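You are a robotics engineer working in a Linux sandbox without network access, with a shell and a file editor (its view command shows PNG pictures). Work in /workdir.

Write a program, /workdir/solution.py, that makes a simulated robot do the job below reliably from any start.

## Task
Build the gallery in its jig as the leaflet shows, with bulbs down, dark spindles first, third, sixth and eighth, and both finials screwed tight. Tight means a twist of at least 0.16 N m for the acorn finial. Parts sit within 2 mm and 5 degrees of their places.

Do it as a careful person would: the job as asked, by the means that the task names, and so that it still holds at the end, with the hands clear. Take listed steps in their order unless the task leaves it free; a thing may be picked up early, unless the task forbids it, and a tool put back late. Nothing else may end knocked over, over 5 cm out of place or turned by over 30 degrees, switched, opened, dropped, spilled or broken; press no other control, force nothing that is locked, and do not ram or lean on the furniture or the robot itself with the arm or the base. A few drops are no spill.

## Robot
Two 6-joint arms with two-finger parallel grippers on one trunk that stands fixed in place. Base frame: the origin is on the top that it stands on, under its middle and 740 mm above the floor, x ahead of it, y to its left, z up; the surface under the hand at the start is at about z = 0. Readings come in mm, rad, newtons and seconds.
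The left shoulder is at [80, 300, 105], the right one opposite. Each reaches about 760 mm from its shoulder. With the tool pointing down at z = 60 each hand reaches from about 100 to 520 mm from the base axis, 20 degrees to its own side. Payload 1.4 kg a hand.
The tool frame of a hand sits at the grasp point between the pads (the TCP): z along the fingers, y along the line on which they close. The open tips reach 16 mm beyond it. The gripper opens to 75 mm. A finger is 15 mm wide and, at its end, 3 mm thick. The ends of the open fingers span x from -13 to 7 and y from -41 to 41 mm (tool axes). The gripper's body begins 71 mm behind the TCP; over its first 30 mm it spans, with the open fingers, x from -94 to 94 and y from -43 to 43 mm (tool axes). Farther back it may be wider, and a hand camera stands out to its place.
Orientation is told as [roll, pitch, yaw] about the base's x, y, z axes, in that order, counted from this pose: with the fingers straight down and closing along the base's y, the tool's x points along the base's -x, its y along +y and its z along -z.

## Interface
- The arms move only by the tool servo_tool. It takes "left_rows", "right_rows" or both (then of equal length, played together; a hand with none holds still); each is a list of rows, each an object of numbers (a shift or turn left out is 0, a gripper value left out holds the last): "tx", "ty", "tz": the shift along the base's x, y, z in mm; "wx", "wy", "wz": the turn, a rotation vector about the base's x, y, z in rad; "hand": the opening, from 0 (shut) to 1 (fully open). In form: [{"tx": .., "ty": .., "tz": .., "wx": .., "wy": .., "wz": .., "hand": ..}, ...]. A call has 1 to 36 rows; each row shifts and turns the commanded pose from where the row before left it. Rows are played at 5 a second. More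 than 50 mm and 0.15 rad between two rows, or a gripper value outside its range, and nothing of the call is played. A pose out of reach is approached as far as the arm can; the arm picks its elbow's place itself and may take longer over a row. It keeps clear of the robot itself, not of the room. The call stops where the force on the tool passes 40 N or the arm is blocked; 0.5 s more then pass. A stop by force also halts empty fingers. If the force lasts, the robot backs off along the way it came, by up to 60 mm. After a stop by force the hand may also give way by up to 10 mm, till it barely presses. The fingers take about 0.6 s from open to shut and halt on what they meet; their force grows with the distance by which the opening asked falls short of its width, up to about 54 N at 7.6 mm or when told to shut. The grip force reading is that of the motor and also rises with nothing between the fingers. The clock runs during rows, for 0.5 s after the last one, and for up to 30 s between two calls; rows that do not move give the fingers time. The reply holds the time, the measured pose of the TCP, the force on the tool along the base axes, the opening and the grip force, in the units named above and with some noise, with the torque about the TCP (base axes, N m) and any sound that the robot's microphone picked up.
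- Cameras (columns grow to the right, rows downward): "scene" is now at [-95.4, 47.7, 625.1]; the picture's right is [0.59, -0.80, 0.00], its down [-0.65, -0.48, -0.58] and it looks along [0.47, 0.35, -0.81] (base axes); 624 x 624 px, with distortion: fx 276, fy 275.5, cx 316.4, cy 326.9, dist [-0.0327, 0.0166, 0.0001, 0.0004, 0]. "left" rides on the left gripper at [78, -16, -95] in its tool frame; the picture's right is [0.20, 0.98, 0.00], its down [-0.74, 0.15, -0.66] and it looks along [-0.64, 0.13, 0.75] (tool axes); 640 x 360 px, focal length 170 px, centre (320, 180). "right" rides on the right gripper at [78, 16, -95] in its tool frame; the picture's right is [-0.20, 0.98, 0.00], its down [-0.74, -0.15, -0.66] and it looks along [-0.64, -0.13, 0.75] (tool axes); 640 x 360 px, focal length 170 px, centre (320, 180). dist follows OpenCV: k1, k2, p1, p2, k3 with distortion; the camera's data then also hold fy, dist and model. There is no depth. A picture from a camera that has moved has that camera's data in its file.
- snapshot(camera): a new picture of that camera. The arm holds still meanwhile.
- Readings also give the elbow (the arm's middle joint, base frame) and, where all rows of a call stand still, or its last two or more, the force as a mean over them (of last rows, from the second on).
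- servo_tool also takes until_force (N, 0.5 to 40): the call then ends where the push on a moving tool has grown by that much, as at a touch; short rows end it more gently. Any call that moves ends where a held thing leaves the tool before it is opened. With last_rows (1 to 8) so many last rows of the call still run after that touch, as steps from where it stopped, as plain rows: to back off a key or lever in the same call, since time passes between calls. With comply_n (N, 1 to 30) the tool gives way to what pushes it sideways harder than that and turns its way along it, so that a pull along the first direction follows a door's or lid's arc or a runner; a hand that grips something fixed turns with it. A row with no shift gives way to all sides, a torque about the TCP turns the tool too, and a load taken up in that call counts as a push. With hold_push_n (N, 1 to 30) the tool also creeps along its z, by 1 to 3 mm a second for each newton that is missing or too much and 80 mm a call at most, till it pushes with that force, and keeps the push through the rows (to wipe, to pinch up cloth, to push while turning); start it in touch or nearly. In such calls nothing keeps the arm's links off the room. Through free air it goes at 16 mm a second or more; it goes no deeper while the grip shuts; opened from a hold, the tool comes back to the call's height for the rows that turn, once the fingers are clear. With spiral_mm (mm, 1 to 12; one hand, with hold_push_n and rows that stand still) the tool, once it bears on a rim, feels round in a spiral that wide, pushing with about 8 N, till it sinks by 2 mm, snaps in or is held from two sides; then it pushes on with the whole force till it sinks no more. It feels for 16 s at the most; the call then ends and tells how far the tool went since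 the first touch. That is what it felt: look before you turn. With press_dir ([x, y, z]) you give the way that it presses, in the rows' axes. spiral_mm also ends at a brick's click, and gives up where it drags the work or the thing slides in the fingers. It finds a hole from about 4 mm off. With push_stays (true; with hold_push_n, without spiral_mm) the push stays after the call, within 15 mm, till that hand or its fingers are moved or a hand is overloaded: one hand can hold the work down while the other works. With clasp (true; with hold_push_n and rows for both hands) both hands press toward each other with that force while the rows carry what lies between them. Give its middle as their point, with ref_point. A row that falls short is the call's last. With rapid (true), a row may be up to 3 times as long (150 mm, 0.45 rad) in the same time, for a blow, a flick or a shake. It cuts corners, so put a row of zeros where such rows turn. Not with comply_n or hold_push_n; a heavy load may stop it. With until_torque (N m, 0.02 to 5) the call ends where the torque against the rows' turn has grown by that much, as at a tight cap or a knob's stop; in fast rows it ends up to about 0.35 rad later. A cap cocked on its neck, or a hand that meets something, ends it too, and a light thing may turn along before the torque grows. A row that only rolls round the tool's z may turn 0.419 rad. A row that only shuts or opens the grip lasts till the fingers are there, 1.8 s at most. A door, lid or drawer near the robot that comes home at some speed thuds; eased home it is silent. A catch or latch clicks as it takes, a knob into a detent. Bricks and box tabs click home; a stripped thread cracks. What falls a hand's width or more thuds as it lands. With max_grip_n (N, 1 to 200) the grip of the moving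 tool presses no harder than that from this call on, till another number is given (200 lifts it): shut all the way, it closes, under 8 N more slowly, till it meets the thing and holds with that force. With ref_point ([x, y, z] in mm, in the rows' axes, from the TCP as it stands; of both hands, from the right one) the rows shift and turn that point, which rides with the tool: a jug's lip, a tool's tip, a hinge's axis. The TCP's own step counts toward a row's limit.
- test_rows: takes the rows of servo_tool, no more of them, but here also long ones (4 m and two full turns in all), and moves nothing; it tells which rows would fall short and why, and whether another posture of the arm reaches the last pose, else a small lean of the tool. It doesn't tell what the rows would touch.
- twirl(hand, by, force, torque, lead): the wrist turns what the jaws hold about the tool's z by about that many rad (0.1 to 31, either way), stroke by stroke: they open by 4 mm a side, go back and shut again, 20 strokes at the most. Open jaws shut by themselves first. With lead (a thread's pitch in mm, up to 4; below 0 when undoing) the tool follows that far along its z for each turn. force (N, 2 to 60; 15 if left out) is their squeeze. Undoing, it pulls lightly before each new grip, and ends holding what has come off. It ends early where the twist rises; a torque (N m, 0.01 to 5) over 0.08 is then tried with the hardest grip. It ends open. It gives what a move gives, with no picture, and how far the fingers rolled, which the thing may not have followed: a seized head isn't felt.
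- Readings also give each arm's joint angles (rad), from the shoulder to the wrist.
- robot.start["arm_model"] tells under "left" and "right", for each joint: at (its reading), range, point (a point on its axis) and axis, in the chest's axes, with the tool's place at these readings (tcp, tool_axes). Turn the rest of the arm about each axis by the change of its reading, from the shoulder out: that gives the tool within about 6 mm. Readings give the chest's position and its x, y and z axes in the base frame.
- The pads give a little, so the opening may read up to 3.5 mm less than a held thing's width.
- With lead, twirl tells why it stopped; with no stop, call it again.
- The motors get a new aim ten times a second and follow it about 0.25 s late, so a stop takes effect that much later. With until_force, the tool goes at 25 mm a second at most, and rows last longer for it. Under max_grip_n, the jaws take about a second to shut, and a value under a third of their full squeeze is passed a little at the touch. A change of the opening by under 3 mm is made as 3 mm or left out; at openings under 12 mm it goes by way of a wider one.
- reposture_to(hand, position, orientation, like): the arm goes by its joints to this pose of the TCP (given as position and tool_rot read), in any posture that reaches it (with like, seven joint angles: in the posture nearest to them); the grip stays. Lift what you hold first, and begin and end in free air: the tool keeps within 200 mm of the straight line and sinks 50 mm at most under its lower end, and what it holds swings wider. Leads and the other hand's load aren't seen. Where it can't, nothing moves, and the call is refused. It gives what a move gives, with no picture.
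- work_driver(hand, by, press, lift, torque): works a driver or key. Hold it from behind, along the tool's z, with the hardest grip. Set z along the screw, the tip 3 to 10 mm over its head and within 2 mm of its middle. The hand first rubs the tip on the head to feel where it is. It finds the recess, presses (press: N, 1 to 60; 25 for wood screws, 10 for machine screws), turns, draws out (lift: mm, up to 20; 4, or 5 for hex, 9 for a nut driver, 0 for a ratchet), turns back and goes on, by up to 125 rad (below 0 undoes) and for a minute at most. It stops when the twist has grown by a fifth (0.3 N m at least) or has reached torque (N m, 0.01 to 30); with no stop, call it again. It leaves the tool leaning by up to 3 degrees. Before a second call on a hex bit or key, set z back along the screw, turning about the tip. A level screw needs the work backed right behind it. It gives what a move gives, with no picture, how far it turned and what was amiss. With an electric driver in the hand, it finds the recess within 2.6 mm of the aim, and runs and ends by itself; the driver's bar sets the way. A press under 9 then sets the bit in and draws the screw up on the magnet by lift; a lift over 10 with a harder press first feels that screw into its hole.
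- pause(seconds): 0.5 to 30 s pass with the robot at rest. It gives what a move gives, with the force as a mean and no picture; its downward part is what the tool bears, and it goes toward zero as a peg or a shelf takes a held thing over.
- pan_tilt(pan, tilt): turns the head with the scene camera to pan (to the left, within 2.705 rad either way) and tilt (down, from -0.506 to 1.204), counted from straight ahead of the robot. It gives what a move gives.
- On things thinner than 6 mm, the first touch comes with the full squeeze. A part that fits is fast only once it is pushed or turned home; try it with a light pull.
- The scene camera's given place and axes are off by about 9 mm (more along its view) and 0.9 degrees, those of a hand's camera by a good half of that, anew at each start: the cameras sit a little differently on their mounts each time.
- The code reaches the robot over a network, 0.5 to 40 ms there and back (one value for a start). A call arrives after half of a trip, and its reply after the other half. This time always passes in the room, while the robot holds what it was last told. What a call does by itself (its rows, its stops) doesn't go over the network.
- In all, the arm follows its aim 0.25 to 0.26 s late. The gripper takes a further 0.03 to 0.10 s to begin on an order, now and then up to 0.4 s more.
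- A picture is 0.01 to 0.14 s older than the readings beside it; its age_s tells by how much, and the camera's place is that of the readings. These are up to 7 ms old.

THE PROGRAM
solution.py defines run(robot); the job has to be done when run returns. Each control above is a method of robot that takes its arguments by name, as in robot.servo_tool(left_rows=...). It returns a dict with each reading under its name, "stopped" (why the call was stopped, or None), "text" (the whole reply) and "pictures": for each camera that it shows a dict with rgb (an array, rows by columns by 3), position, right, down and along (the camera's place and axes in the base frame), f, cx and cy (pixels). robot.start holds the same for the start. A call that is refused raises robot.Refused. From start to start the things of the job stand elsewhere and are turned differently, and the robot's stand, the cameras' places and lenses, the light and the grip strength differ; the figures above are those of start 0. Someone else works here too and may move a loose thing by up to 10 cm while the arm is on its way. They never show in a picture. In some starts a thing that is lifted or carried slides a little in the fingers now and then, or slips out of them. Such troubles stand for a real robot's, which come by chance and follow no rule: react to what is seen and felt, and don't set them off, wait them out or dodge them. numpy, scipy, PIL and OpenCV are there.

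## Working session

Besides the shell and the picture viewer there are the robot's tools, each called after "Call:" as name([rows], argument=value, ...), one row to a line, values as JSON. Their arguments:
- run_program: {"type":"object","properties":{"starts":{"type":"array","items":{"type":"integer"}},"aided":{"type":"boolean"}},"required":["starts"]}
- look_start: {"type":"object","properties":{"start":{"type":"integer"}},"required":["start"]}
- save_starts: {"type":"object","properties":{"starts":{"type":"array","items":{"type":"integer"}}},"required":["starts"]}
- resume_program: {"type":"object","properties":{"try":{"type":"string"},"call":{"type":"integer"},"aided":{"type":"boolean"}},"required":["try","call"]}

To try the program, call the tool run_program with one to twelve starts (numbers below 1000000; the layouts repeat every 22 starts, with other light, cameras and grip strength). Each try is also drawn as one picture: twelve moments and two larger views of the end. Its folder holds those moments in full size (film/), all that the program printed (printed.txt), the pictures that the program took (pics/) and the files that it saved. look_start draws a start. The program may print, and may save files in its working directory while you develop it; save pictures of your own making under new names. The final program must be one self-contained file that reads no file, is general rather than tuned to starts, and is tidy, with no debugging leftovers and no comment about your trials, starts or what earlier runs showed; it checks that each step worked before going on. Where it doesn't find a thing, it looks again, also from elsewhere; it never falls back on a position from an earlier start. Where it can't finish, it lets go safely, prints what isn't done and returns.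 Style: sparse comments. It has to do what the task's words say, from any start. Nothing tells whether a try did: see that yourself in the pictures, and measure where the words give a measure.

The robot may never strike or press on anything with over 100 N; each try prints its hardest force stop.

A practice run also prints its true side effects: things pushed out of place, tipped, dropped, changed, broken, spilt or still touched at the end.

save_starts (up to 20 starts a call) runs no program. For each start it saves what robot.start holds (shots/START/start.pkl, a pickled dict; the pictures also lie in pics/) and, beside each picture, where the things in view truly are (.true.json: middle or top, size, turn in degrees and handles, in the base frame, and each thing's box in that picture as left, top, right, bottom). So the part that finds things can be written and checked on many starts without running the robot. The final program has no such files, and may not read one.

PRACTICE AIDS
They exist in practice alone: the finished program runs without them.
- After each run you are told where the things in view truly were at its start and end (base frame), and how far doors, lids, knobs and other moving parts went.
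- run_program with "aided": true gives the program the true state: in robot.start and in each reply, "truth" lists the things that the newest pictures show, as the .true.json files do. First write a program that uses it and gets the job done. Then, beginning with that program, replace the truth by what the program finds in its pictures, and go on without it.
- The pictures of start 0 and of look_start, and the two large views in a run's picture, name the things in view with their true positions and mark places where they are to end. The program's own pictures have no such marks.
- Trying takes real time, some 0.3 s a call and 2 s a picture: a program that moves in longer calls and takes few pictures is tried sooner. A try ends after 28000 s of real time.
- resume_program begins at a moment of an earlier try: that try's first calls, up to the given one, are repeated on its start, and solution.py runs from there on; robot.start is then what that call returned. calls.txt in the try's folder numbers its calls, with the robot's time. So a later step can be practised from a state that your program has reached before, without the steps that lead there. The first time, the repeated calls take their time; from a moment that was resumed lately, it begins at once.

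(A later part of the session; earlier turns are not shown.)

```bash
cd /workdir && cat src/a_geometry.py src/b_kinematics.py src/d_world.py
```

```text
"""Builds the spindle gallery in its jig. Lengths are in mm, angles in rad."""
from contextlib import suppress
from functools import lru_cache
from itertools import product

import cv2
import numpy as np

EYE = np.eye(3)
X, Y, Z = EYE


# ---------------------------------------------------------------- poses

def dot(a, b):
    return np.einsum('...i,...i', a, b)


def norm(v):
    return np.sqrt(dot(v, v))


def unit(v):
    return v / np.maximum(norm(v), 1e-9)[..., None]


def turn(w):
    return cv2.Rodrigues(np.array(w, float))[0]


def pose(p=(0, 0, 0), R=EYE):
    T = np.eye(4)
    T[:3, :3], T[:3, 3] = R, p
    return T


def spin(w):
    return pose(R=turn(w))


def flat(x, y, z, yaw=0.0):
    return pose((x, y, z), turn(Z * yaw))


def inv(T):
    return pose(-T[:3, 3] @ T[:3, :3], T[:3, :3].T)


def carry(T, points):
    return np.asarray(points, float) @ T[:3, :3].T + T[:3, 3]


def shifted(T, by):
    return pose(T[:3, 3] + by, T[:3, :3])


def nudged(T, twist):
    return pose(T[:3, 3] + twist[:3], turn(twist[3:]) @ T[:3, :3])


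def about(point, w):
    R = turn(w)
    return pose(point - R @ point, R)


def gap(A, B):
    """The twist that nudges A to B."""
    return np.r_[B[:3, 3] - A[:3, 3], cv2.Rodrigues(B[:3, :3] @ A[:3, :3].T)[0].ravel()]


def lever(r):
    """Moves a twist to a point that lies r away."""
    M = np.eye(6)
    M[:3, 3:] = [[0, r[2], -r[1]], [-r[2], 0, r[0]], [r[1], -r[0], 0]]
    return M


def both(R):
    return np.kron(np.eye(2), R)


def swing(a, b):
    """The shortest turn from direction a to direction b."""
    c = np.cross(a, b)
    return turn(unit(c) * np.arctan2(norm(c), np.dot(a, b)))


def lean(T):
    return np.arccos(np.clip(T[2, 2], -1, 1))


def heading(v):
    return np.arctan2(v[1], v[0])


def spokes(count):
    return np.array([turn(Z * (k + 0.5) * 2 * np.pi / count)[:, 0] for k in range(count)])


# ---------------------------------------------------------------- shapes

class Shape:
    """Boxes and turned profiles, with the edges that a camera sees of them."""
    RIM, HOLE, CREASE, UNSEEN = range(4)
    WEIGHT = np.array([1, 1, 0.35, 0], np.float32)

    def __init__(self, boxes=(), blocks=(), lathes=(), holes=(), lines=(), drums=(), bulk=(), step=6.0):
        self.boxes = [np.array(b, float) for b in (*boxes, *blocks)]
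        self.lathes = [(x * X + y * Y, np.array(profile, float)) for x, y, profile in lathes]
        self.step, marks, bands, skin = step, [], [], []
        for box, i, a, b in product(self.boxes[:len(boxes)], range(3), (0, 1), (0, 1)):
            j, k = (i + 1) % 3, (i + 2) % 3
            ends = box.copy()
            ends[:, j], ends[:, k] = box[a, j], box[b, k]
            marks += self.line(*ends, EYE[j] * (2 * a - 1), EYE[k] * (2 * b - 1))
        for line in lines:
            marks += self.line(*np.array(line, float))
        for x, y, z, r, up in holes:
            marks += self.ring(np.array([x, y, z]), r, (0, up), (0, up), self.HOLE)
        for centre, profile in self.lathes:
            steps = np.diff(profile, axis=0)
            normals = unit(steps[:, ::-1] * [1, -1])
            for i, n in enumerate(normals):
                bend = np.linalg.det(normals[i - 1:i + 1]) if i else 0
                if bend > 0.3:
                    kind = self.CREASE if bend > 0.85 else self.UNSEEN
                    marks += self.ring(centre + Z * profile[i, 1], profile[i, 0], normals[i - 1], n, kind)
                count = int(np.ceil(norm(steps[i]) / 3)) if n[0] > 0.2 else 0
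                bands += [[*centre[:2], *(profile[i] + steps[i] * (k + 0.5) / count), *n] for k in range(count)]
                count = int(np.ceil(norm(steps[i]) / 6))
                rings = [profile[i] + steps[i] * (k + 0.5) / count for k in range(count)]
                skin += [[*(centre + r * e + z * Z), *(n[0] * e + n[1] * Z)] for r, z in rings for e in spokes(12) if r > 4]
        self.marks, self.bands = np.array(marks).reshape(-1, 13), np.array(bands).reshape(-1, 6)
        self.skin = np.array(skin, np.float32)
        self.solids = np.array([[*b.mean(0), *(b[1] - b[0]) / 2, 0] for b in self.boxes + list(np.array(bulk))]
                               + [[x, y, (lo + hi) / 2, r, r, (hi - lo) / 2, 1] for x, y, r, lo, hi in drums])
        rounds = [(x, y, z, r) for x, y, r, lo, hi in drums for z in np.linspace(lo, hi, int((hi - lo) / 10) + 2)]
        self.cloud = np.array([m[:3] for m in marks] + [
            (x + r * np.cos(a), y + r * np.sin(a), z) for x, y, z, r in rounds for a in np.arange(6) * np.pi / 3])
        self.count = int(np.where(self.marks[:, 12] == self.UNSEEN, 0.4, 1).sum()) + 2 * len(bands)
        self.middle = (self.cloud.min(0) + self.cloud.max(0)) / 2
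        self.radius = norm(self.cloud - self.middle).max()

    def line(self, p, q, a, b):
        length = norm(q - p)
        count = int(max(1, min(length, 9 * np.sqrt(length)) / self.step))
        return [[*(p + (q - p) * (k + 0.5) / count), *unit(q - p), *a, *b, self.CREASE] for k in range(count)]

    def ring(self, centre, r, a, b, kind):
        sense = a[1] if kind == self.HOLE else 1
        return [[*(centre + r * e), *np.cross(Z, e) * sense, *(a[0] * e + a[1] * Z), *(b[0] * e + b[1] * Z), kind]
                for e in spokes(int(np.clip(r * 2.2, 10, 24)))]

    def edges(self, eye, every=1):
        """For one eye or many: edge points and the normals of their sight planes, both as columns, and their kinds."""
        marks, bands = self.marks[::every].astype(eye.dtype), self.bands[::every].astype(eye.dtype)
        points, tangent, a, b = np.split(marks[:, :12], 4, axis=1)
        sight, rim = eye[..., None] - points.T.copy(), marks[:, 12] != self.HOLE
        x, y, z = np.moveaxis(sight / np.sqrt((sight * sight).sum(-2, keepdims=True)), -2, 0)
        fa, fb, outside = (x * u + y * v + z * w for u, v, w in (a.T, b.T, np.cross(a + b, tangent).T))
        (u, v, w), sign = tangent.T, np.copysign(1, outside * rim + ~rim)
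        kind = np.where(np.minimum(fa, fb) > 0, marks[:, 12].astype(int), self.RIM)
        kind[np.maximum(fa, fb) < np.where(rim, 0.08, 0.25)] = self.UNSEEN
        out = [(points.T + 0 * sight, np.stack([v * z - w * y, w * x - u * z, u * y - v * x], -2) * sign[..., None, :], kind)]
        x, y, r, z, nr, nz = bands.T
        ex, ey, ez = eye[..., :1] - x, eye[..., 1:2] - y, eye[..., 2:] - z
        far = np.sqrt(ex * ex + ey * ey) + 1e-6
        c = np.clip((nr * r - nz * ez) / (nr * far), -1, 1)
        for s in (-np.sqrt(1 - c * c), np.sqrt(1 - c * c)):
            u, v = (ex * c - ey * s) / far, (ey * c + ex * s) / far
            out.append((np.stack([x + r * u, y + r * v, z + 0 * u], -2), np.stack([nr * u, nr * v, nz + 0 * u], -2),
                        np.where(np.abs(c) < 0.95, self.RIM, self.UNSEEN)))
        return [np.concatenate(part, -1) for part in zip(*out)]

    def hides(self, eye, points, grow=-0.25):
        far, ray = norm(points - eye) - 0.5, unit(points - eye)
        ray[np.abs(ray) < 1e-9] = 1e-9
        hidden = np.zeros(len(points), bool)
        for lo, hi in self.boxes:
            a, b = (lo - grow - eye) / ray, (hi + grow - eye) / ray
            enter, leave = np.minimum(a, b).max(1), np.maximum(a, b).min(1)
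            hidden |= (enter < leave) & (enter < far) & (leave > 0)
        for centre, profile in self.lathes:
            e, level = eye - centre, ray[:, 0] ** 2 + ray[:, 1] ** 2
            mid = -(ray[:, :2] @ e[:2]) / level
            half = np.sqrt(np.maximum(((profile[:, 0].max() + grow) ** 2 - e[:2] @ e[:2]) / level + mid ** 2, 0))
            a, b = (profile[0, 1] - grow - e[2]) / ray[:, 2], (profile[-1, 1] + grow - e[2]) / ray[:, 2]
            enter = np.maximum(np.maximum(mid - half, np.minimum(a, b)), 0)
            leave = np.minimum(np.minimum(mid + half, np.maximum(a, b)), far)
            i = np.nonzero(enter < leave)[0]
            if len(i):
                depth = enter[i, None] + (leave - enter)[i, None] * np.linspace(0.02, 0.98, 14)
                p = e + depth[..., None] * ray[i, None]
                wall = np.interp(p[..., 2], profile[1:-1, 1], profile[1:-1, 0]) + grow
                hidden[i] |= (norm(p[..., :2]) < wall).any(1)
        return hidden


JIG_TOP, BOARD_TOP, RACK_TOP = 26.0, 9.0, 21.0
FOOT_HIGH, TOP_HIGH, POST_HIGH, ROD_HIGH, TENON = 20.0, 16.0, 60.0, 106.0, 9.0
HOLES = (np.arange(8) - 3.5) * 28
RODS = (-127.0, 127.0)
RACK_HOLES = list(product((-100, -45, 10, 65), (0, 75)))


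def slab(x, y, lo, hi):
    return (-x, -y, lo), (x, y, hi)


def jig_shape():
    top, inner, outer, tip, end, back = 34.5, 18.4, 31.3, 109.5, 145.5, 158.5
    blocks, lines = [], []
    for s, t in product((-1, 1), (-1, 1)):
        for a, b in (((tip, inner), (back, outer)), ((end, 0), (back, inner))):
            blocks.append(np.sort([(s * a[0], t * a[1], JIG_TOP), (s * b[0], t * b[1], top)], axis=0))
        path = np.array([(end, 0), (end, inner), (tip, inner), (tip, outer), (back, outer), (back, 0)]) * [s, t]
        for a, b, n in zip(path, path[1:], (-s * X, -t * Y, -s * X, t * Y, s * X)):
            lines += [((*a, top), (*b, top), n, Z), ((*a, JIG_TOP), (*b, JIG_TOP), n, -Z)]
    return Shape(boxes=[slab(back, 100, 0, JIG_TOP)], blocks=blocks, lines=lines)


def leaflet_shape():
    corners = np.array([(-210, -96, 2), (210, -96, 2), (210, 42, 264), (-210, 42, 264)], float)
    face = unit(np.cross(X, corners[2] - corners[1]))
    lines = [(a, b, face, 0.1 * unit(np.cross(b - a, face)) - face) for a, b in zip(corners, np.roll(corners, -1, 0))]
    return Shape(lines=lines, bulk=[((-212, 23 * k - 98, 0), (212, 96, 44 * k + 46)) for k in range(6)], step=9)


BOARD = slab(164.7, 144.7, 0, BOARD_TOP)
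ROD = [(0, 20), (2.7, 20), (2.7, 105.5), (0, 105.5)]
SPINDLE = [(0, 0), (3.9, 0), (3.9, 9), (7.3, 9.01), (7.3, 13.8), (4.4, 17.8), (8.1, 23.6), (8.1, 31.6), (6.4, 42),
           (4.7, 49), (6.2, 54.5), (6.9, 58.7), (6.9, 68.9), (3.9, 68.91), (3.9, 77.3), (0, 77.3)]
POST = [(0, 0), (11.7, 0), (11.7, 12.4), (9.3, 15), (9.7, 30), (9.3, 45), (11.7, 47.6), (11.7, 59.8), (0, 59.8)]
FINIAL = [(0, 0), (12, 0), (13.7, 1.8), (13.7, 13.6), (10.8, 15.3), (11.3, 19), (9.7, 24), (6, 28.3), (0, 31.7)]
SHAPES = {
    'jig': jig_shape(),
    'leaflet': leaflet_shape(),
    'board': Shape(boxes=[BOARD], step=9),
    'stand': Shape(boxes=[BOARD] + [((-124.6, y - 16, BOARD_TOP), (90, y + 16, RACK_TOP)) for y in (0, 75)], step=8),
    'foot rail': Shape(boxes=[slab(144.9, 17.6, 0, 19.7)], lathes=[(x, 0, ROD) for x in RODS],
                       holes=[(x, 0, FOOT_HIGH, 4.1, 1) for x in HOLES], drums=[(x, 0, 3, 20, ROD_HIGH) for x in RODS]),
    'top rail': Shape(boxes=[slab(144.7, 14.4, 0, 15.7)], holes=[(x, 0, TOP_HIGH, 3, 1) for x in RODS]),
    'spindle': Shape(lathes=[(0, 0, SPINDLE)], drums=[(0, 0, 4.2, 0, 78), (0, 0, 7.3, 9, 69), (0, 0, 8.5, 22, 38)]),
    'post': Shape(lathes=[(0, 0, POST)], holes=[(0, 0, POST_HIGH, 3, 1), (0, 0, 0, 3, -1)], drums=[(0, 0, 12, 0, 60)]),
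    'finial': Shape(lathes=[(0, 0, FINIAL)], holes=[(0, 0, 0, 3, -1)],
                    drums=[(0, 0, 14, 0, 15), (0, 0, 11.5, 15, 24), (0, 0, 7, 24, 32)]),
}


# ---------------------------------------------------------------- arm geometry

LOW = np.array([-2.583, -1.535, 0.4, -1.535, 0.035, -2.059])
HIGH = np.array([3.019, 2.059, 3.054, 1.535, 3.106, 2.059])
SHOULDER, UPPER, FORE, CRANK, WRIST = np.array([20.0, 0, 105]), 264.0, 245.0, 60.0, 74.0
TOOL = np.array([44.0, 0, 166.3])
MASSES = np.array([1.47, 0.98, 0.47, 0.4, 0.7])
DOWN = np.diag([-1.0, 1, -1])

# A finger's corners in the tool frame, y counted outward from its gripping face.
FINGER_TIP = np.array([(3.6, -0.6, 16), (6.0, 2.5, 16), (-2.2, 0, 16), (-2.2, 3, 16), (-16.8, 0.2, 0.5), (-16.8, 5, 0.5),
                       (6.5, 7.5, -12.8), (6.5, 1, -12.8), (-28.4, 1, -12.8), (-28.4, 7.5, -12.8)])
FINGER_ROOT = np.vstack([FINGER_TIP[-4:], [(6.6, 23.5, -51), (6.5, 3.2, -51), (8, 25, -72), (8, 3, -72),
                                           (-69.7, 3.8, -60), (-69.7, 24, -60)]])
FINGER_FRONT = np.array([(6.04, 2.53, 15.87), (6.5, 7.48, -12.75), (6.65, 23.5, -51)])
FINGER_BACK = np.array([(-2.23, 0.03, 16), (-16.8, 0.22, 0.47), (-51, 2.5, -38.8)])
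FINGER_INNER = np.array([(3.58, -0.58, 15.86), (6.46, 3.16, -51)])
PALM = np.array(list(product((-94, 8), (-48, 48), (-60, -125))), float)
FULL_OPEN = 75.0


def base_of(side):
    return np.array([60.0, 300 * side, 0])


def chain(q, side):
    """The tool's pose, and a point and a direction on each joint's axis."""
    R = turn(Z * -side * q[0])
    points, axes = [base_of(side)], [Z * -side]
    for link, angle in zip((SHOULDER, UPPER * Z, FORE * Z - CRANK * X), q[1:4]):
        points.append(points[-1] + R @ link)
        axes.append(R[:, 1])
        R = R @ turn(Y * angle)
    points += [points[-1] + WRIST * R[:, 2]] * 2
    axes.append(-side * R[:, 0])
    R = R @ turn(X * -side * (q[4] - np.pi / 2))
    axes.append(-side * R[:, 2])
    R = R @ turn(Z * -side * q[5])
    return pose(points[-1] + R @ TOOL, R), np.array(points), np.array(axes)


def joints(T, side):
    """Joint angles for a tool pose; a pose too far away takes the elbow beyond its limit."""
    w = T[:3, 3] - T[:3, :3] @ TOOL - base_of(side)
    M = turn(Z * -heading(w)) @ T[:3, :3]
    pitch, yaw = np.arctan2(M[0, 2], M[2, 2]), np.arcsin(np.clip(-M[1, 2], -1, 1))
    pitch = (pitch + 1) % (2 * np.pi) - 1
    N = turn(X * -yaw) @ turn(Y * -pitch) @ M
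    x = np.hypot(w[0], w[1]) - SHOULDER[0] - WRIST * np.sin(pitch)
    z = w[2] - SHOULDER[2] - WRIST * np.cos(pitch)
    fore = np.hypot(FORE, CRANK)
    c = (x * x + z * z - UPPER ** 2 - fore ** 2) / (2 * UPPER * fore)
    bend = np.arccos(np.clip(c, -1, 0.987))
    q1 = np.arctan2(x, z) - np.arctan2(fore * np.sin(bend), UPPER + fore * np.cos(bend))
    q2, beyond = bend + np.arctan2(CRANK, FORE), max(np.hypot(x, z) - 514.6, 0) / 100
    return np.array([-side * heading(w), q1, q2 - beyond, pitch - q1 - q2, np.pi / 2 - side * yaw, -side * heading(N[:, 0])])


def outward(T, side):
    """The level direction from the arm's base to its wrist."""
    return unit((T[:3, 3] - T[:3, :3] @ TOOL - base_of(side)) * [1, 1, 0])


def overhang(q):
    """How far the wrist lies ahead of the base's axis."""
    upper, fore, wrist = np.cumsum(q[1:4])
    return SHOULDER[0] + UPPER * np.sin(upper) + FORE * np.sin(fore) - CRANK * np.cos(fore) + WRIST * np.sin(wrist)


def leeway(q):
    return min((q - LOW).min(), (HIGH - q).min(), (overhang(q) - 30) / 300)


def gravity(T, points, axes):
    """The torque of the arm's own weight on each joint, in N m."""
    centres = np.vstack([(points[1:4] + points[2:5]) / 2, points[4] + 20 * T[:3, 2], carry(T, (-40, 0, -85))])
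    out = np.zeros(6)
    for j in range(1, 6):
        arm = MASSES[j - 1:] @ (centres[j - 1:] - points[j])
        out[j] = 9.81e-3 * (axes[j, 1] * arm[0] - axes[j, 0] * arm[1])
    return out


def on_finger(points, sign, width):
    return (points + Y * width / 2) * [1, sign, 1]


@lru_cache(None)
def hand_balls(side, width):
    """Balls (x, y, z, radius) in the tool frame that cover the fingers and the body."""
    finger = []
    for z in (14.5, 11, 7, 3, -2, -7, -13, -20, -28, -37, -47, -58):
        thick = np.interp(-z, (-16, 12.8, 51), (3, 7.5, 23.5))
        back = np.interp(-z, (-16, -0.5, 60), (-5, -18, -70)) + thick / 2
        front = 7 - thick / 2
        finger += [(x, thick / 2, z, thick * 0.55) for x in np.linspace(back, front, int((front - back) / thick * 1.3) + 2)]
    finger = np.array(finger)
    fingers = np.vstack([np.c_[on_finger(finger[:, :3], sign, width), finger[:, 3]] for sign in (-1, 1)])
    body = [(x, y, z, 17) for x in np.linspace(-80, -5, 5) for y in (-32, -11, 11, 32) for z in (-76, -98)]
    body += [(78, -16 * side, -97, 23), (50, -10 * side, -108, 18), (25, -5 * side, -112, 18)]
    body += [(-44, 0, z, 38) for z in (-125, -150, -175)]
    return fingers, np.array(body, float)


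def elbow_room(T, points, side):
    """How far the hand keeps from its own upper arm."""
    balls = np.vstack(hand_balls(side, round(FULL_OPEN)))
    v, along = carry(T, balls[:, :3]) - points[1], unit(points[2] - points[1])
    return (norm(v - np.outer(np.clip(v @ along, 0, UPPER), along)) - balls[:, 3]).min() - 56


def arm_balls(points, axes, side):
    links = [points[k] + (points[k + 1] - points[k]) * f for k in (2, 3) for f in (0, 0.25, 0.5, 0.75)]
    motor = [points[4] + side * axes[4] * d for d in (35, 65)]
    return np.array(links + motor), np.array([45] * 8 + [36] * 2)


# ---------------------------------------------------------------- what is known of arms and things

SEEN = 0.6


def doubt(xy, z, tilt, yaw):
    return np.diag(np.array([xy, xy, z, tilt, tilt, yaw]) ** 2)


class Thing:
    """A part. T is its pose in the base frame, or in the tool frame of the arm that holds it."""

    def __init__(self, kind):
        self.kind, self.shape, self.T = kind, SHAPES[kind], None
        self.arm = self.index = self.on = self.last_seen = None
        self.match = self.share = self.sunk = 0

    def correct(self, d):
        if self.T is not None:
            self.T = nudged(self.T, d)

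    @property
    def place(self):
        return self.T if self.arm is None else self.arm.tool @ self.T

    @property
    def middle(self):
        return carry(self.place, self.shape.middle)

    @property
    def pile(self):
        """This thing and those under it."""
        return [self] + ([] if self.on is None else self.on.pile)

    @property
    def base(self):
        return self.pile[-1]

    def lose(self):
        self.last_seen, self.T, self.arm, self.on, self.sunk = self.middle, None, None, None, 0


class Body:
    """How an arm truly stands for its readings: base, zeros, sag, play, slack and camera mount."""
    BASE, ZERO, SAG, PLAY, SLACK, MOUNT = (slice(k, k + 6) for k in range(0, 36, 6))
    SLACK_SIZE = 0.002

    def __init__(self, side):
        self.side, self.mount, self.q, self.sense = side, pose(), np.zeros(6), np.zeros(6)
        self.index, self.errors = None, np.zeros(36)
        self.errors[self.SAG] = [0, 0.0007, 0.0014, 0.003, 0.015, 0.01]

    def prior(self):
        free = float(self.side < 0)
        return np.diag(np.r_[8 * free + 0.01, 8 * free + 0.01, 4, 0.012, 0.02, 1e-5, 0.03 * free + 1e-5, [0.025] * 5,
                             1e-5, 0.0005, 0.0008, 0.003, 0.012, 0.015, 0.002, [0.0007] * 5, [self.SLACK_SIZE] * 6,
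                             3.5, 3.5, 3.5, 0.007, 0.007, 0.007] ** 2)

    def correct(self, d):
        self.errors = self.errors + d

    def stand(self):
        """The true pose of the frame in which the arm is read."""
        origin = base_of(self.side)
        return nudged(pose(origin), self.errors[self.BASE]) @ pose(-origin)

    def offsets(self, load):
        e = self.errors
        return e[self.ZERO] + e[self.SAG] * load + e[self.PLAY] * self.sense + e[self.SLACK]

    def true(self, q):
        """The tool's true pose at these readings, and its twist by the errors."""
        load = gravity(*chain(q + self.errors[self.ZERO], self.side))
        T, points, axes = chain(q + self.offsets(load), self.side)
        J = np.vstack([np.cross(axes, T[:3, 3] - points).T, axes.T])
        by_base = lever(T[:3, 3] - base_of(self.side))
        return self.stand() @ T, np.hstack([by_base, J, J * load, J * self.sense, J, np.zeros((6, 6))])

    @property
    def tool(self):
        return self.true(self.q)[0]

    def camera(self):
        T, J = self.true(self.q)
        C = T @ nudged(self.mount, self.errors[self.MOUNT])
        J = lever(C[:3, 3] - T[:3, 3]) @ J
        J[:, self.MOUNT] = both(T[:3, :3])
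        return C, J

    def aim(self, T):
        """The readings at which the tool truly stands at T."""
        q = joints(inv(self.stand()) @ T, self.side)
        return q - self.offsets(gravity(*chain(q, self.side)))


class World:
    """A Kalman filter over the arms' errors and the things' poses, fed with the edges in the hands' pictures."""

    def __init__(self):
        self.cov, self.owners = np.zeros((0, 0)), []
        self.rng = np.random.default_rng(0)

    @property
    def things(self):
        """The things whose place is known."""
        return [owner for owner in self.owners if isinstance(owner, Thing) and owner.T is not None]

    def enlist(self, owner, cov=np.zeros((6, 6))):
        n = len(self.cov)
        owner.index = slice(n, n + len(cov))
        self.cov = np.pad(self.cov, (0, len(cov)))
        self.cov[owner.index, owner.index] = cov
        self.owners.append(owner)
        return owner

    def remember(self):
        return self.cov.copy(), [dict(vars(owner)) for owner in self.owners]

    def recall(self, memory):
        self.cov = memory[0].copy()
        for owner, state in zip(self.owners, memory[1]):
            vars(owner).update(state)

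    def put(self, thing, T, cov, arm=None, on=None):
        """Gives a thing a new pose, uncertain by cov and by as much as the thing that it sits on."""
        thing.T, thing.arm, thing.on, i = T, arm, on, thing.index
        J = np.zeros((6, len(self.cov)))
        if on is not None:
            J[:, on.index] = lever(T[:3, 3] - on.T[:3, 3])
        rows = J @ self.cov
        self.cov[i], self.cov[:, i] = rows, rows.T
        self.cov[i, i] = rows @ J.T + cov

    def loosen(self, thing, cov):
        """Allows for a thing having moved, with all that sits on it."""
        J = np.zeros((len(self.cov), 6))
        for other in self.things:
            if thing in other.pile:
                J[other.index] = lever(other.T[:3, 3] - thing.T[:3, 3])
        self.cov += J @ cov @ J.T

    def fade(self, arm, keep):
        """An arm's slack is drawn anew as it moves."""
        i = arm.index.start + np.arange(36)[Body.SLACK]
        arm.errors = arm.errors.copy()
        arm.errors[Body.SLACK] *= keep
        self.cov[i] *= keep
        self.cov[:, i] *= keep
        self.cov[i, i] += (1 - keep ** 2) * Body.SLACK_SIZE ** 2

    def correct(self, d):
        for owner in self.owners:
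            owner.correct(d[owner.index])

    def sighting(self, view, thing):
        """A thing's edges (for None the fingers'), their flow, and its twist before the camera by the errors."""
        arm = view.arm
        view.T, by_camera = arm.camera()
        tool, by_tool = arm.true(arm.q)
        J = np.zeros((6, len(self.cov)))
        if thing is None:
            T, edges = tool, Edges.of_fingers(view, tool, arm.width)
            J[:, arm.index] = by_tool
        else:
            T = thing.place
            edges = Edges.of(view, thing.shape, T, [(t.shape, t.place) for t in self.things if t is not thing])
            J[:, thing.index] = np.eye(6) if thing.arm is None else both(tool[:3, :3])
            if thing.arm is not None:
                J[:, arm.index] = lever(T[:3, 3] - tool[:3, 3]) @ by_tool
        J[:, arm.index] -= lever(T[:3, 3] - view.eye) @ by_camera
        return edges, view.flow(edges.points, T[:3, 3]), J

    def solve(self, cov, facts, done):
        """The correction still due after the one done, and the new covariance."""
        info = sum(J.T @ H @ J for J, H, g in facts)
        cov = np.linalg.solve(np.eye(len(cov)) + cov @ info, cov)
        cov = (cov + cov.T) / 2
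        return cov @ (sum(J.T @ g for J, H, g in facts) + info @ done) - done, cov

    def polish(self, view, targets, cov, done, reaches):
        """Iterated update from the nearest edges. Returns the correction, the covariance and each target's match."""
        after, matches = cov, {}
        for most in reaches:
            seen = []
            for target in targets:
                edges, flow, J = self.sighting(view, target)
                if len(edges) >= 10:
                    rows = (edges.normal[..., None] * flow).sum(1)
                    reach = np.clip(1.3 + 2 * np.sqrt(dot(rows @ (J @ after @ J.T), rows)), 1.5, most)
                    seen.append((target, edges, J, rows, *view.seek(edges, reach), reach))
            if not seen:
                break
            step = np.zeros(len(cov))
            for k in range(4):
                facts = [(J, *evidence(edges, rows, offset, strength, offset - rows @ (J @ step), reach * (0.5 + 0.5 ** k)))
                         for _, edges, J, rows, offset, strength, reach in seen]
                step, after = self.solve(cov, facts, done)
            self.correct(step)
            done = done + step
            matches = {target: agreement(edges, strength, offset - rows @ (J @ step))
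                       for target, edges, J, rows, offset, strength, _ in seen}
        return done, after, matches

    def absorb(self, view, targets):
        """Takes in what a picture shows of the targets. Returns for each one in view its match and the share in view."""
        arm = view.arm
        blur = np.sqrt(np.diag(self.cov)[arm.index][Body.MOUNT][:3].max())
        view.T = arm.camera()[0]
        view.cover([carry(arm.tool, hull) for hull in arm.hulls()], 2 + int(blur * 1.5))
        sizes = {t: len(self.sighting(view, t)[0]) for t in targets}
        done, cov, matches, good = np.zeros(len(self.cov)), self.cov, {}, []
        for target in sorted((t for t in targets if sizes[t] >= 10), key=lambda t: (t is not None, -sizes[t])):
            edges, flow, J = self.sighting(view, target)
            if len(edges) < 10:
                continue
            C, start = J @ cov @ J.T, np.zeros(len(cov))
            if ((flow @ C) * flow).sum((1, 2)).mean() > 1.5 ** 2:
                start = cov @ J.T @ np.linalg.solve(C + 1e-12 * np.eye(6), view.hunt(edges, flow, C, self.rng))
                self.correct(start)
            step, after, match = self.polish(view, [target], cov, start, (3, 2))
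            matches[target] = match.get(target, 0)
            if matches[target] > (0.72 if start.any() else SEEN):
                good.append(target)
                done, cov = done + step, after
            else:
                self.correct(-step)
        done, self.cov, final = self.polish(view, good, self.cov, done, (1.6, 1.6))
        matches.update(final)
        view.T = arm.camera()[0]
        return {t: (match, sizes[t] / t.shape.count) for t, match in matches.items() if t is not None}

    def review(self, view, targets):
        """Absorbs an earlier picture."""
        arm = view.arm
        now = arm.q, arm.sense, arm.width
        arm.q, arm.sense, arm.width = view.state
        self.fade(arm, 0)
        seen = self.absorb(view, targets)
        self.fade(arm, 0)
        arm.q, arm.sense, arm.width = now
        return seen
```

```bash
cd /workdir && cat src/c_vision.py src/e_arm.py
```

```text
# ---------------------------------------------------------------- pictures

class View:
    """A picture with the pose of its camera, and the state of the arm that took it."""

    def __init__(self, picture, arm=None):
        self.rgb, self.f, self.arm = picture['rgb'], float(picture['f']), arm
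        self.centre = np.float32([picture['cx'], picture['cy']]) - 0.35
        if 'dist' in picture:
            ideal = np.array([[self.f, 0, picture['cx']], [0, self.f, picture['cy']], [0, 0, 1]])
            real = ideal.copy()
            real[1, 1] = picture['fy']
            self.rgb = cv2.undistort(self.rgb, real, np.array(picture['dist']), None, ideal)
        u, _, v = np.linalg.svd(np.array([picture['right'], picture['down'], picture['along']]).T)
        self.T = pose(picture['position'], u @ v)
        soft = cv2.GaussianBlur(self.rgb.astype(np.float32), (0, 0), 0.6) + 40
        self.tones = cv2.transform(soft, np.array([[0.33, 0.33, 0.33], [1.2, -1.2, 0], [0.45, 0.45, -0.9]], np.float32))
        self.light = np.log((soft[..., 1] + 2 * soft[..., 2]) / 3 - 15)  # on wood, red is the first to burn out
        self.mask = np.zeros(self.rgb.shape[:2], np.uint8)
        self.cover([], 0)
        if arm is not None:
            self.state = arm.q, arm.sense, arm.width

    @property
    def eye(self):
        return self.T[:3, 3]

    def project(self, points):
        v = (points - self.eye) @ self.T[:3, :3]
        return self.centre + self.f * v[..., :2] / np.maximum(v[..., 2:], 1), v[..., 2]

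    def onto(self, pixels, z):
        """Where the sight lines of these pixels meet the level z."""
        rays = np.c_[(pixels - self.centre) / self.f, np.ones(len(pixels))] @ self.T[:3, :3].T
        return self.eye + rays * ((z - self.eye[2]) / np.minimum(rays[:, 2], -1e-6))[:, None]

    def index(self, pixels):
        high, wide = self.mask.shape
        x, y = np.clip(pixels[..., 0] + 0.5, 0, wide - 1), np.clip(pixels[..., 1] + 0.5, 0, high - 1)
        return y.astype(np.int32) * wide + x.astype(np.int32)

    def shows(self, pixels, depth):
        return (depth > 20) & (self.mask.take(self.index(pixels)) == 0)

    def paint(self, image, hull, value):
        pixels, depth = self.project(hull)
        if depth.max() > 5:
            cv2.fillConvexPoly(image, cv2.convexHull(np.clip(pixels, -9e3, 9e3).round().astype(np.int32)), value)

    def cover(self, hulls, margin):
        """Masks out these convex bodies and the picture's border."""
        mask, self.maps = np.zeros_like(self.mask), {}
        for hull in hulls:
            self.paint(mask, hull, 1)
        mask = cv2.dilate(mask, np.ones((2 * margin + 1,) * 2, np.uint8))
        self.mask = np.pad(mask[4:-4, 4:-4], 4, constant_values=1)

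    def sample(self, image, pixels):
        return cv2.remap(image, np.float32(pixels[..., 0]), np.float32(pixels[..., 1]), cv2.INTER_LINEAR, borderMode=cv2.BORDER_REPLICATE)

    def flow(self, points, about):
        """How the points move in the picture under a twist about a point."""
        R = self.T[:3, :3]
        v = (points - self.eye) @ R
        J = self.f * (R.T[:2] - (v[:, :2] / v[:, 2:])[..., None] * R.T[2]) / v[:, 2, None, None]
        return np.concatenate([J, np.cross((points - about)[:, None], J)], 2)

    def seek(self, edges, reach):
        """How far along its normal each edge truly lies, and how strong it is there."""
        count = int(reach.max() * 2) + 4
        k, normal = np.arange(-count, count + 1) * 0.5, edges.normal[:, None]
        across = edges.pixels[:, None] + k[:, None] * normal
        profile = sum(self.sample(self.tones, across + a * normal[..., ::-1] * [1, -1]) for a in (-0.8, 0, 0.8)) / 3
        slope, k = profile[:, 2:] - profile[:, :-2], k[2:-2]
        e = norm(slope) / profile[..., 0].mean(1)[:, None]
        e[(edges.kind[:, None] == Shape.HOLE) & (slope[..., 0] < 0)] = 0
        before, at, after, reach = e[:, :-2], e[:, 1:-1], e[:, 2:], reach[:, None]
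        peak = (at >= before) & (at > after) & (np.abs(k) <= reach + 0.25)
        merit = peak * at / (at + 0.1) * np.exp(-0.5 * (k / reach) ** 2)
        i = np.arange(len(e)), merit.argmax(1)
        offset = k[i[1]] + 0.25 * (before[i] - after[i]) / np.minimum(before[i] - 2 * at[i] + after[i], -1e-6)
        return np.where(peak[i], offset, 9), at[i] * peak[i]

    def lines(self):
        """The strength of the thinned edges, and the direction of their normals."""
        gx, gy = (cv2.Sobel(self.tones, cv2.CV_32F, i, 1 - i, scale=0.125) / self.tones[..., :1] for i in (1, 0))
        xx, xy, yy = (cv2.transform(m, np.ones((1, 3))) for m in (gx * gx, gx * gy, gy * gy))
        total, angle = xx + yy, np.arctan2(*(cv2.GaussianBlur(m, (0, 0), 1) for m in (2 * xy, xx - yy))) / 2
        slope = [(np.sqrt(total) * part(angle) * 1e4).astype(np.int16) for part in (np.cos, np.sin)]
        ridge = (cv2.Canny(*slope, 150, 150, L2gradient=True) > 0) & (self.mask == 0)
        return ridge * total / (total + 0.035 ** 2), angle

    def edge_map(self, blur):
        """The edges, blurred, for eight directions. Only the last map is kept."""
        if blur not in self.maps:
            strength, angle = self.lines()
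            shares = (strength * cv2.pow(np.square(np.cos(angle - k * np.pi / 8)), 6) for k in range(8))
            self.maps = {blur: np.array([cv2.convertScaleAbs(cv2.GaussianBlur(share, (0, 0), blur), alpha=640 * blur)
                                         for share in shares]).reshape(8, -1)}
        return self.maps[blur]

    def support(self, pixels, normal, blur):
        way = (np.arctan2(normal[..., 1], normal[..., 0]) * (8 / np.pi) + 8.5).astype(np.int32) & 7
        return self.edge_map(blur).take(way * self.mask.size + self.index(pixels)) / np.float32(255)

    def batches(self, shape, poses):
        """Those of many poses that may be in view: their numbers, axes and places before the camera, and the eye in them."""
        pixels, depth = self.project(poses[:, :3, 3])
        beyond = (np.abs(pixels - self.centre) - self.centre).max(1) * depth / self.f
        near = np.nonzero((depth > 20) & (beyond < shape.radius))[0]
        for first in range(0, len(near), 500):
            local = np.float32(inv(self.T) @ poses[near[first:first + 500]])
            R, p = local[:, :3, :3], local[:, :3, 3:]
            yield near[first:first + 500], R, p, -(p * R).sum(1)

    def cast(self, R, p, points):
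        """The pixels of a shape's points, given as columns, for a batch of poses, and which of them are in view."""
        v = (R @ points + p).swapaxes(1, 2)
        pixels = v[..., :2] * (self.f / np.maximum(v[..., 2:], 1)) + self.centre
        return pixels, self.shows(pixels, v[..., 2])

    def moments(self, shape, poses):
        """For each pose: weighted sums of the products of 1, a turned part's normals and the brightness seen there."""
        sums, points, normals = np.zeros((len(poses), 5, 5)), shape.skin[:, :3], shape.skin[:, 3:]
        terms = np.insert(normals, 0, 1, axis=1)
        products = (terms[:, None] * terms[..., None]).reshape(-1, 16)
        for i, R, p, eye in self.batches(shape, poses):
            (pixels, shown), far = self.cast(R, p, points.T), norm(eye - np.float32(shape.middle))[:, None]
            facing, light = (eye @ normals.T - dot(points, normals)) / far, self.sample(self.light, pixels)
            weight = (shown & (facing > 0.2)) * facing * np.minimum(200 / far, 1.5) ** 2
            sums[i, :4, :4] = (weight @ products).reshape(-1, 4, 4)
            sums[i, :4, 4], sums[i, 4, 4] = weight * light @ terms, dot(weight * light, light)
        return sums

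    def merit(self, shape, poses, blur, every):
        """The support for a shape's edges at each of many poses, and the weight of the edges in view."""
        out = np.zeros((2, len(poses)))
        for i, R, p, eye in self.batches(shape, poses):
            points, normal, kind = shape.edges(eye, every)
            pixels, shown = self.cast(R, p, points)
            weight = shown * Shape.WEIGHT.take(kind)
            out[:, i] = dot(weight, self.support(pixels, (R @ normal).swapaxes(1, 2), blur)), weight.sum(1)
        return out * every / shape.count * np.minimum(300 / norm(poses[:, :3, 3] - self.eye), 1.5)

    def hunt(self, edges, flow, cov, rng):
        """Random search, coarse to fine, for the twist that lays the edges on the picture."""
        root = np.linalg.cholesky(cov + 1e-12 * np.eye(6))
        i = rng.permutation(len(flow))[:300]
        flow = flow[i] @ root
        spread = np.sqrt((flow ** 2).sum((1, 2)).mean())
        tries = rng.normal(size=(3000, 6))
        for k, blur in enumerate([b for b in (5, 3) if b < spread * 0.7] + [2, 2, 1, 1, 1]):
            pixels = edges.pixels[i] + (tries @ flow.reshape(-1, 6).T).reshape(len(tries), -1, 2)
            merit = self.support(pixels, edges.normal[i], blur).mean(1) - 0.002 * (tries ** 2).sum(1)
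            best = tries[np.argsort(-merit)[:30]]
            tries = np.vstack([best, np.repeat(best, 25, 0) + rng.normal(size=(750, 6)) * 0.3 * 0.65 ** k])
        return root @ best[0]


class Edges:
    """Edge points as a view shows them, without those that something hides."""

    def __init__(self, view, points, normal, kind, ok):
        self.points, self.kind = points[ok], kind[ok]
        self.pixels = view.project(self.points)[0]
        self.normal = unit((normal[ok] @ view.T[:3, :3])[:, :2])

    def __len__(self):
        return len(self.points)

    @classmethod
    def of(cls, view, shape, T, blockers):
        eye = carry(inv(T), view.eye)
        points, normal, kind = (part.T for part in shape.edges(eye))
        if not shape.boxes:
            beside = points + 0.8 * unit(normal)
            kind[(kind == Shape.RIM) & shape.hides(eye, 2 * beside - eye)] = Shape.CREASE
        points = carry(T, points)
        ok = view.shows(*view.project(points)) & (kind != Shape.UNSEEN)
        rays = unit(points - view.eye)
        for other, place in [(shape, T), *blockers]:
            to = carry(place, other.middle) - view.eye
            i = np.nonzero(ok & (to @ to - (rays @ to) ** 2 < other.radius ** 2))[0]
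            if len(i):
                back = inv(place)
                ok[i] = ~other.hides(carry(back, view.eye), carry(back, points[i]), -0.25 if place is T else 0.3)
        return cls(view, points, normal @ T[:3, :3].T, kind, ok)

    @classmethod
    def of_fingers(cls, view, T, width):
        lines = []
        for sign in (-1, 1):
            inside = width / 2 - sign * carry(inv(T), view.eye)[1]
            for path, seen in ((FINGER_FRONT, True), (FINGER_BACK, inside > 5), (FINGER_INNER, inside < -3)):
                path = carry(T, on_finger(path, sign, width))
                lines += [(a + (b - a) * f, b - a) for a, b in zip(path, path[1:]) if seen for f in np.linspace(0.1, 0.9, 8)]
        points, tangent = np.array(lines).transpose(1, 0, 2)
        return cls(view, points, np.cross(tangent, points - view.eye), np.zeros(len(points), int), np.ones(len(points), bool))


def evidence(edges, rows, offset, strength, miss, tolerance):
    """Information matrix and vector of a twist, less what a bias common to all edges could explain."""
    weight = (strength > 0.03) * strength / (strength + 0.1) / (1 + (miss / tolerance) ** 2) ** 2
    weight *= Shape.WEIGHT[edges.kind]
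    weight /= 0.4 ** 2 * (1 + weight.sum() / 80)
    A = np.c_[rows, edges.normal, edges.kind == Shape.RIM, edges.kind == Shape.HOLE]
    H, g = A.T @ (weight[:, None] * A), A.T @ (weight * offset)
    bias = np.linalg.inv(H[6:, 6:] + np.diag(np.array([0.12, 0.12, 0.25, 0.3]) ** -2))
    return H[:6, :6] - H[:6, 6:] @ bias @ H[6:, :6], g[:6] - H[:6, 6:] @ bias @ g[6:]


def agreement(edges, strength, miss):
    weight = Shape.WEIGHT[edges.kind]
    return weight @ ((strength > 0.03) & (np.abs(miss) < 0.9)) / weight.sum()


# ---------------------------------------------------------------- moving an arm

ALLOWANCE = np.array([4, 4, 4, 0.02, 0.02, 0.025])
GRAIN = np.repeat([10, 10000], 3)  # the robot's steps to a mm and to a rad


class Trouble(Exception):
    """A step did not work."""


def glide(start, goal, step):
    """Poses on the straight way from start to goal."""
    twist = gap(start, goal)
    count = int(max(norm(twist[:3]) / step, norm(twist[3:]) / min(0.146, step / 150))) + 1
    return [nudged(start, twist * (k + 1) / count) for k in range(count)]


class Arm(Body):
    """One arm. Poses given to it are true ones; it sends the readings that lead there."""

    def __init__(self, robot, world, name):
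        super().__init__(1 if name == 'left' else -1)
        self.robot, self.world, self.name, self.held, self.hold = robot, world, name, None, None
        world.enlist(self, self.prior())
        self.read(robot.start)
        self.mount = inv(self.reading) @ View(robot.start['pictures'][name]).T
        self.sent, self.allowance, self.ready = self.reading, np.zeros(6), False

    def read(self, reply):
        roll, pitch, yaw = reply[self.name + '_tool_rot']
        self.reading = pose(reply[self.name + '_position'], turn(Z * yaw) @ turn(Y * pitch) @ turn(X * roll) @ DOWN)
        self.q, self.width = joints(self.reading, self.side), reply[self.name + '_grip_width']
        self.force = np.array(reply.get(self.name + '_mean force', reply[self.name + '_ft_force']))
        self.torque, self.reply = np.array(reply[self.name + '_wrist_torque']), reply

    def hulls(self):
        return [on_finger(part, sign, self.width) for part in (FINGER_TIP, FINGER_ROOT) for sign in (-1, 1)] + [PALM]

    def play(self, poses, width=None, **options):
        """Plays poses of the readings' frame as rows. Returns whether all of them were played."""
        poses = [T for start, goal in zip([self.sent, *poses], poses) for T in glide(start, goal, 48)]
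        for first in range(0, len(poses), 36):
            rows, moved, last, sense = [], 0.0, self.sent, self.sense
            for T in poses[first:first + 36]:
                q = joints(T, self.side)
                if leeway(q) < -0.08:
                    raise Trouble('a pose is out of reach')
                if leeway(q) < 0.01:
                    q = np.clip(q, LOW + 0.01, HIGH - 0.01)
                    T = chain(q, self.side)[0]
                twist = np.round(gap(last, T) * GRAIN) / GRAIN
                rows.append(dict(zip(('tx', 'ty', 'tz', 'wx', 'wy', 'wz'), twist.tolist())))
                if width is not None:
                    rows[-1]['hand'] = float(min(width / FULL_OPEN, 1))
                step = q - joints(last, self.side)
                last, sense, moved = nudged(last, twist), np.clip(sense + step / 0.004, -1, 1), moved + np.abs(step).max()
            try:
                reply = self.robot.servo_tool(**{self.name + '_rows': rows}, **options)
            except self.robot.Refused as refusal:
                raise Trouble(f'a move was refused ({refusal})')
            self.read(reply)
            self.sent, self.sense = last, sense
            self.world.fade(self, 0.99 * np.exp(-moved / 0.5))
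            stopped = reply['stopped'] or 'out of reach' in reply['text']
            if stopped:
                self.sent = self.reading
            if self.held is not None and self.width < 4:
                thing, self.held = self.held, None
                thing.lose()
                raise Trouble(f'the {thing.kind} has slipped out of the fingers')
            if stopped:
                return False
        return True

    def go(self, T, step=15, **options):
        return self.play(glide(self.sent, chain(self.aim(T), self.side)[0], step), **options)

    def follow(self, postures, pace=1.0, **options):
        """Moves through these postures, easing in and out."""
        ends = [joints(self.sent, self.side), *postures]
        path = np.vstack([np.linspace(a, b, 12, endpoint=False) for a, b in zip(ends, postures)] + [ends[-1]])
        probe = [chain(q, self.side)[0] for q in path]
        steps = np.array([gap(a, b) for a, b in zip(probe, probe[1:])])
        rows = np.r_[0, np.cumsum(np.maximum(norm(steps[:, :3]) / 44, norm(steps[:, 3:]) / 0.135) / pace + 1e-9)]
        k = np.arange(int(rows[-1]) + 3)
        done = np.cumsum(np.minimum(np.minimum(k + 1, len(k) - k) / 3, 1))
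        return self.play([chain([np.interp(s, rows, angles) for angles in path.T], self.side)[0]
                          for s in done * rows[-1] / done[-1]], **options)

    def eased(self, T, pivot):
        """T, leaning outward about the pivot as far as the wrist needs at that height."""
        for _ in range(5):
            T = about(pivot, np.cross(outward(T, self.side), Z) * max(0, self.aim(T)[3] - HIGH[3] + 0.035)) @ T
        return T

    def steer(self, T, **options):
        """Goes to T with the allowance for the joints' friction, and learns that anew."""
        ok = self.go(nudged(T, self.allowance), **options)
        miss = gap(self.tool, T)
        self.allowance = np.clip(self.allowance + 0.6 * miss, -ALLOWANCE, ALLOWANCE)
        return miss if ok else None

    def settle(self, T):
        for _ in range(3):
            miss = self.steer(T)
            if miss is None or norm(miss[:3]) < 0.9:
                break

    def grip(self, width):
        self.play([self.sent] * (3 if width else 5), width)

    def relax(self):
        """In free air: takes up an offset between the poses sent and those reached."""
        self.allowance = np.zeros(6)
        if (np.abs(gap(self.sent, self.reading)) > ALLOWANCE).any():
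            self.sent = self.reading

    def snapshot(self):
        return View(self.robot.snapshot(camera=self.name)['pictures'][self.name], self)

    def balls(self):
        """Centres and radii of balls that cover the whole arm."""
        T, points, axes = chain(self.q, self.side)
        centres, radii = arm_balls(points, axes, self.side)
        upper, hand = np.linspace(points[1], points[2], 5), carry(T, [(0, 0, -20), (-45, 0, -90), (45, 0, -90), (-44, 0, -150)])
        return np.vstack([centres, upper, hand]), np.r_[radii, [50] * 9]
```

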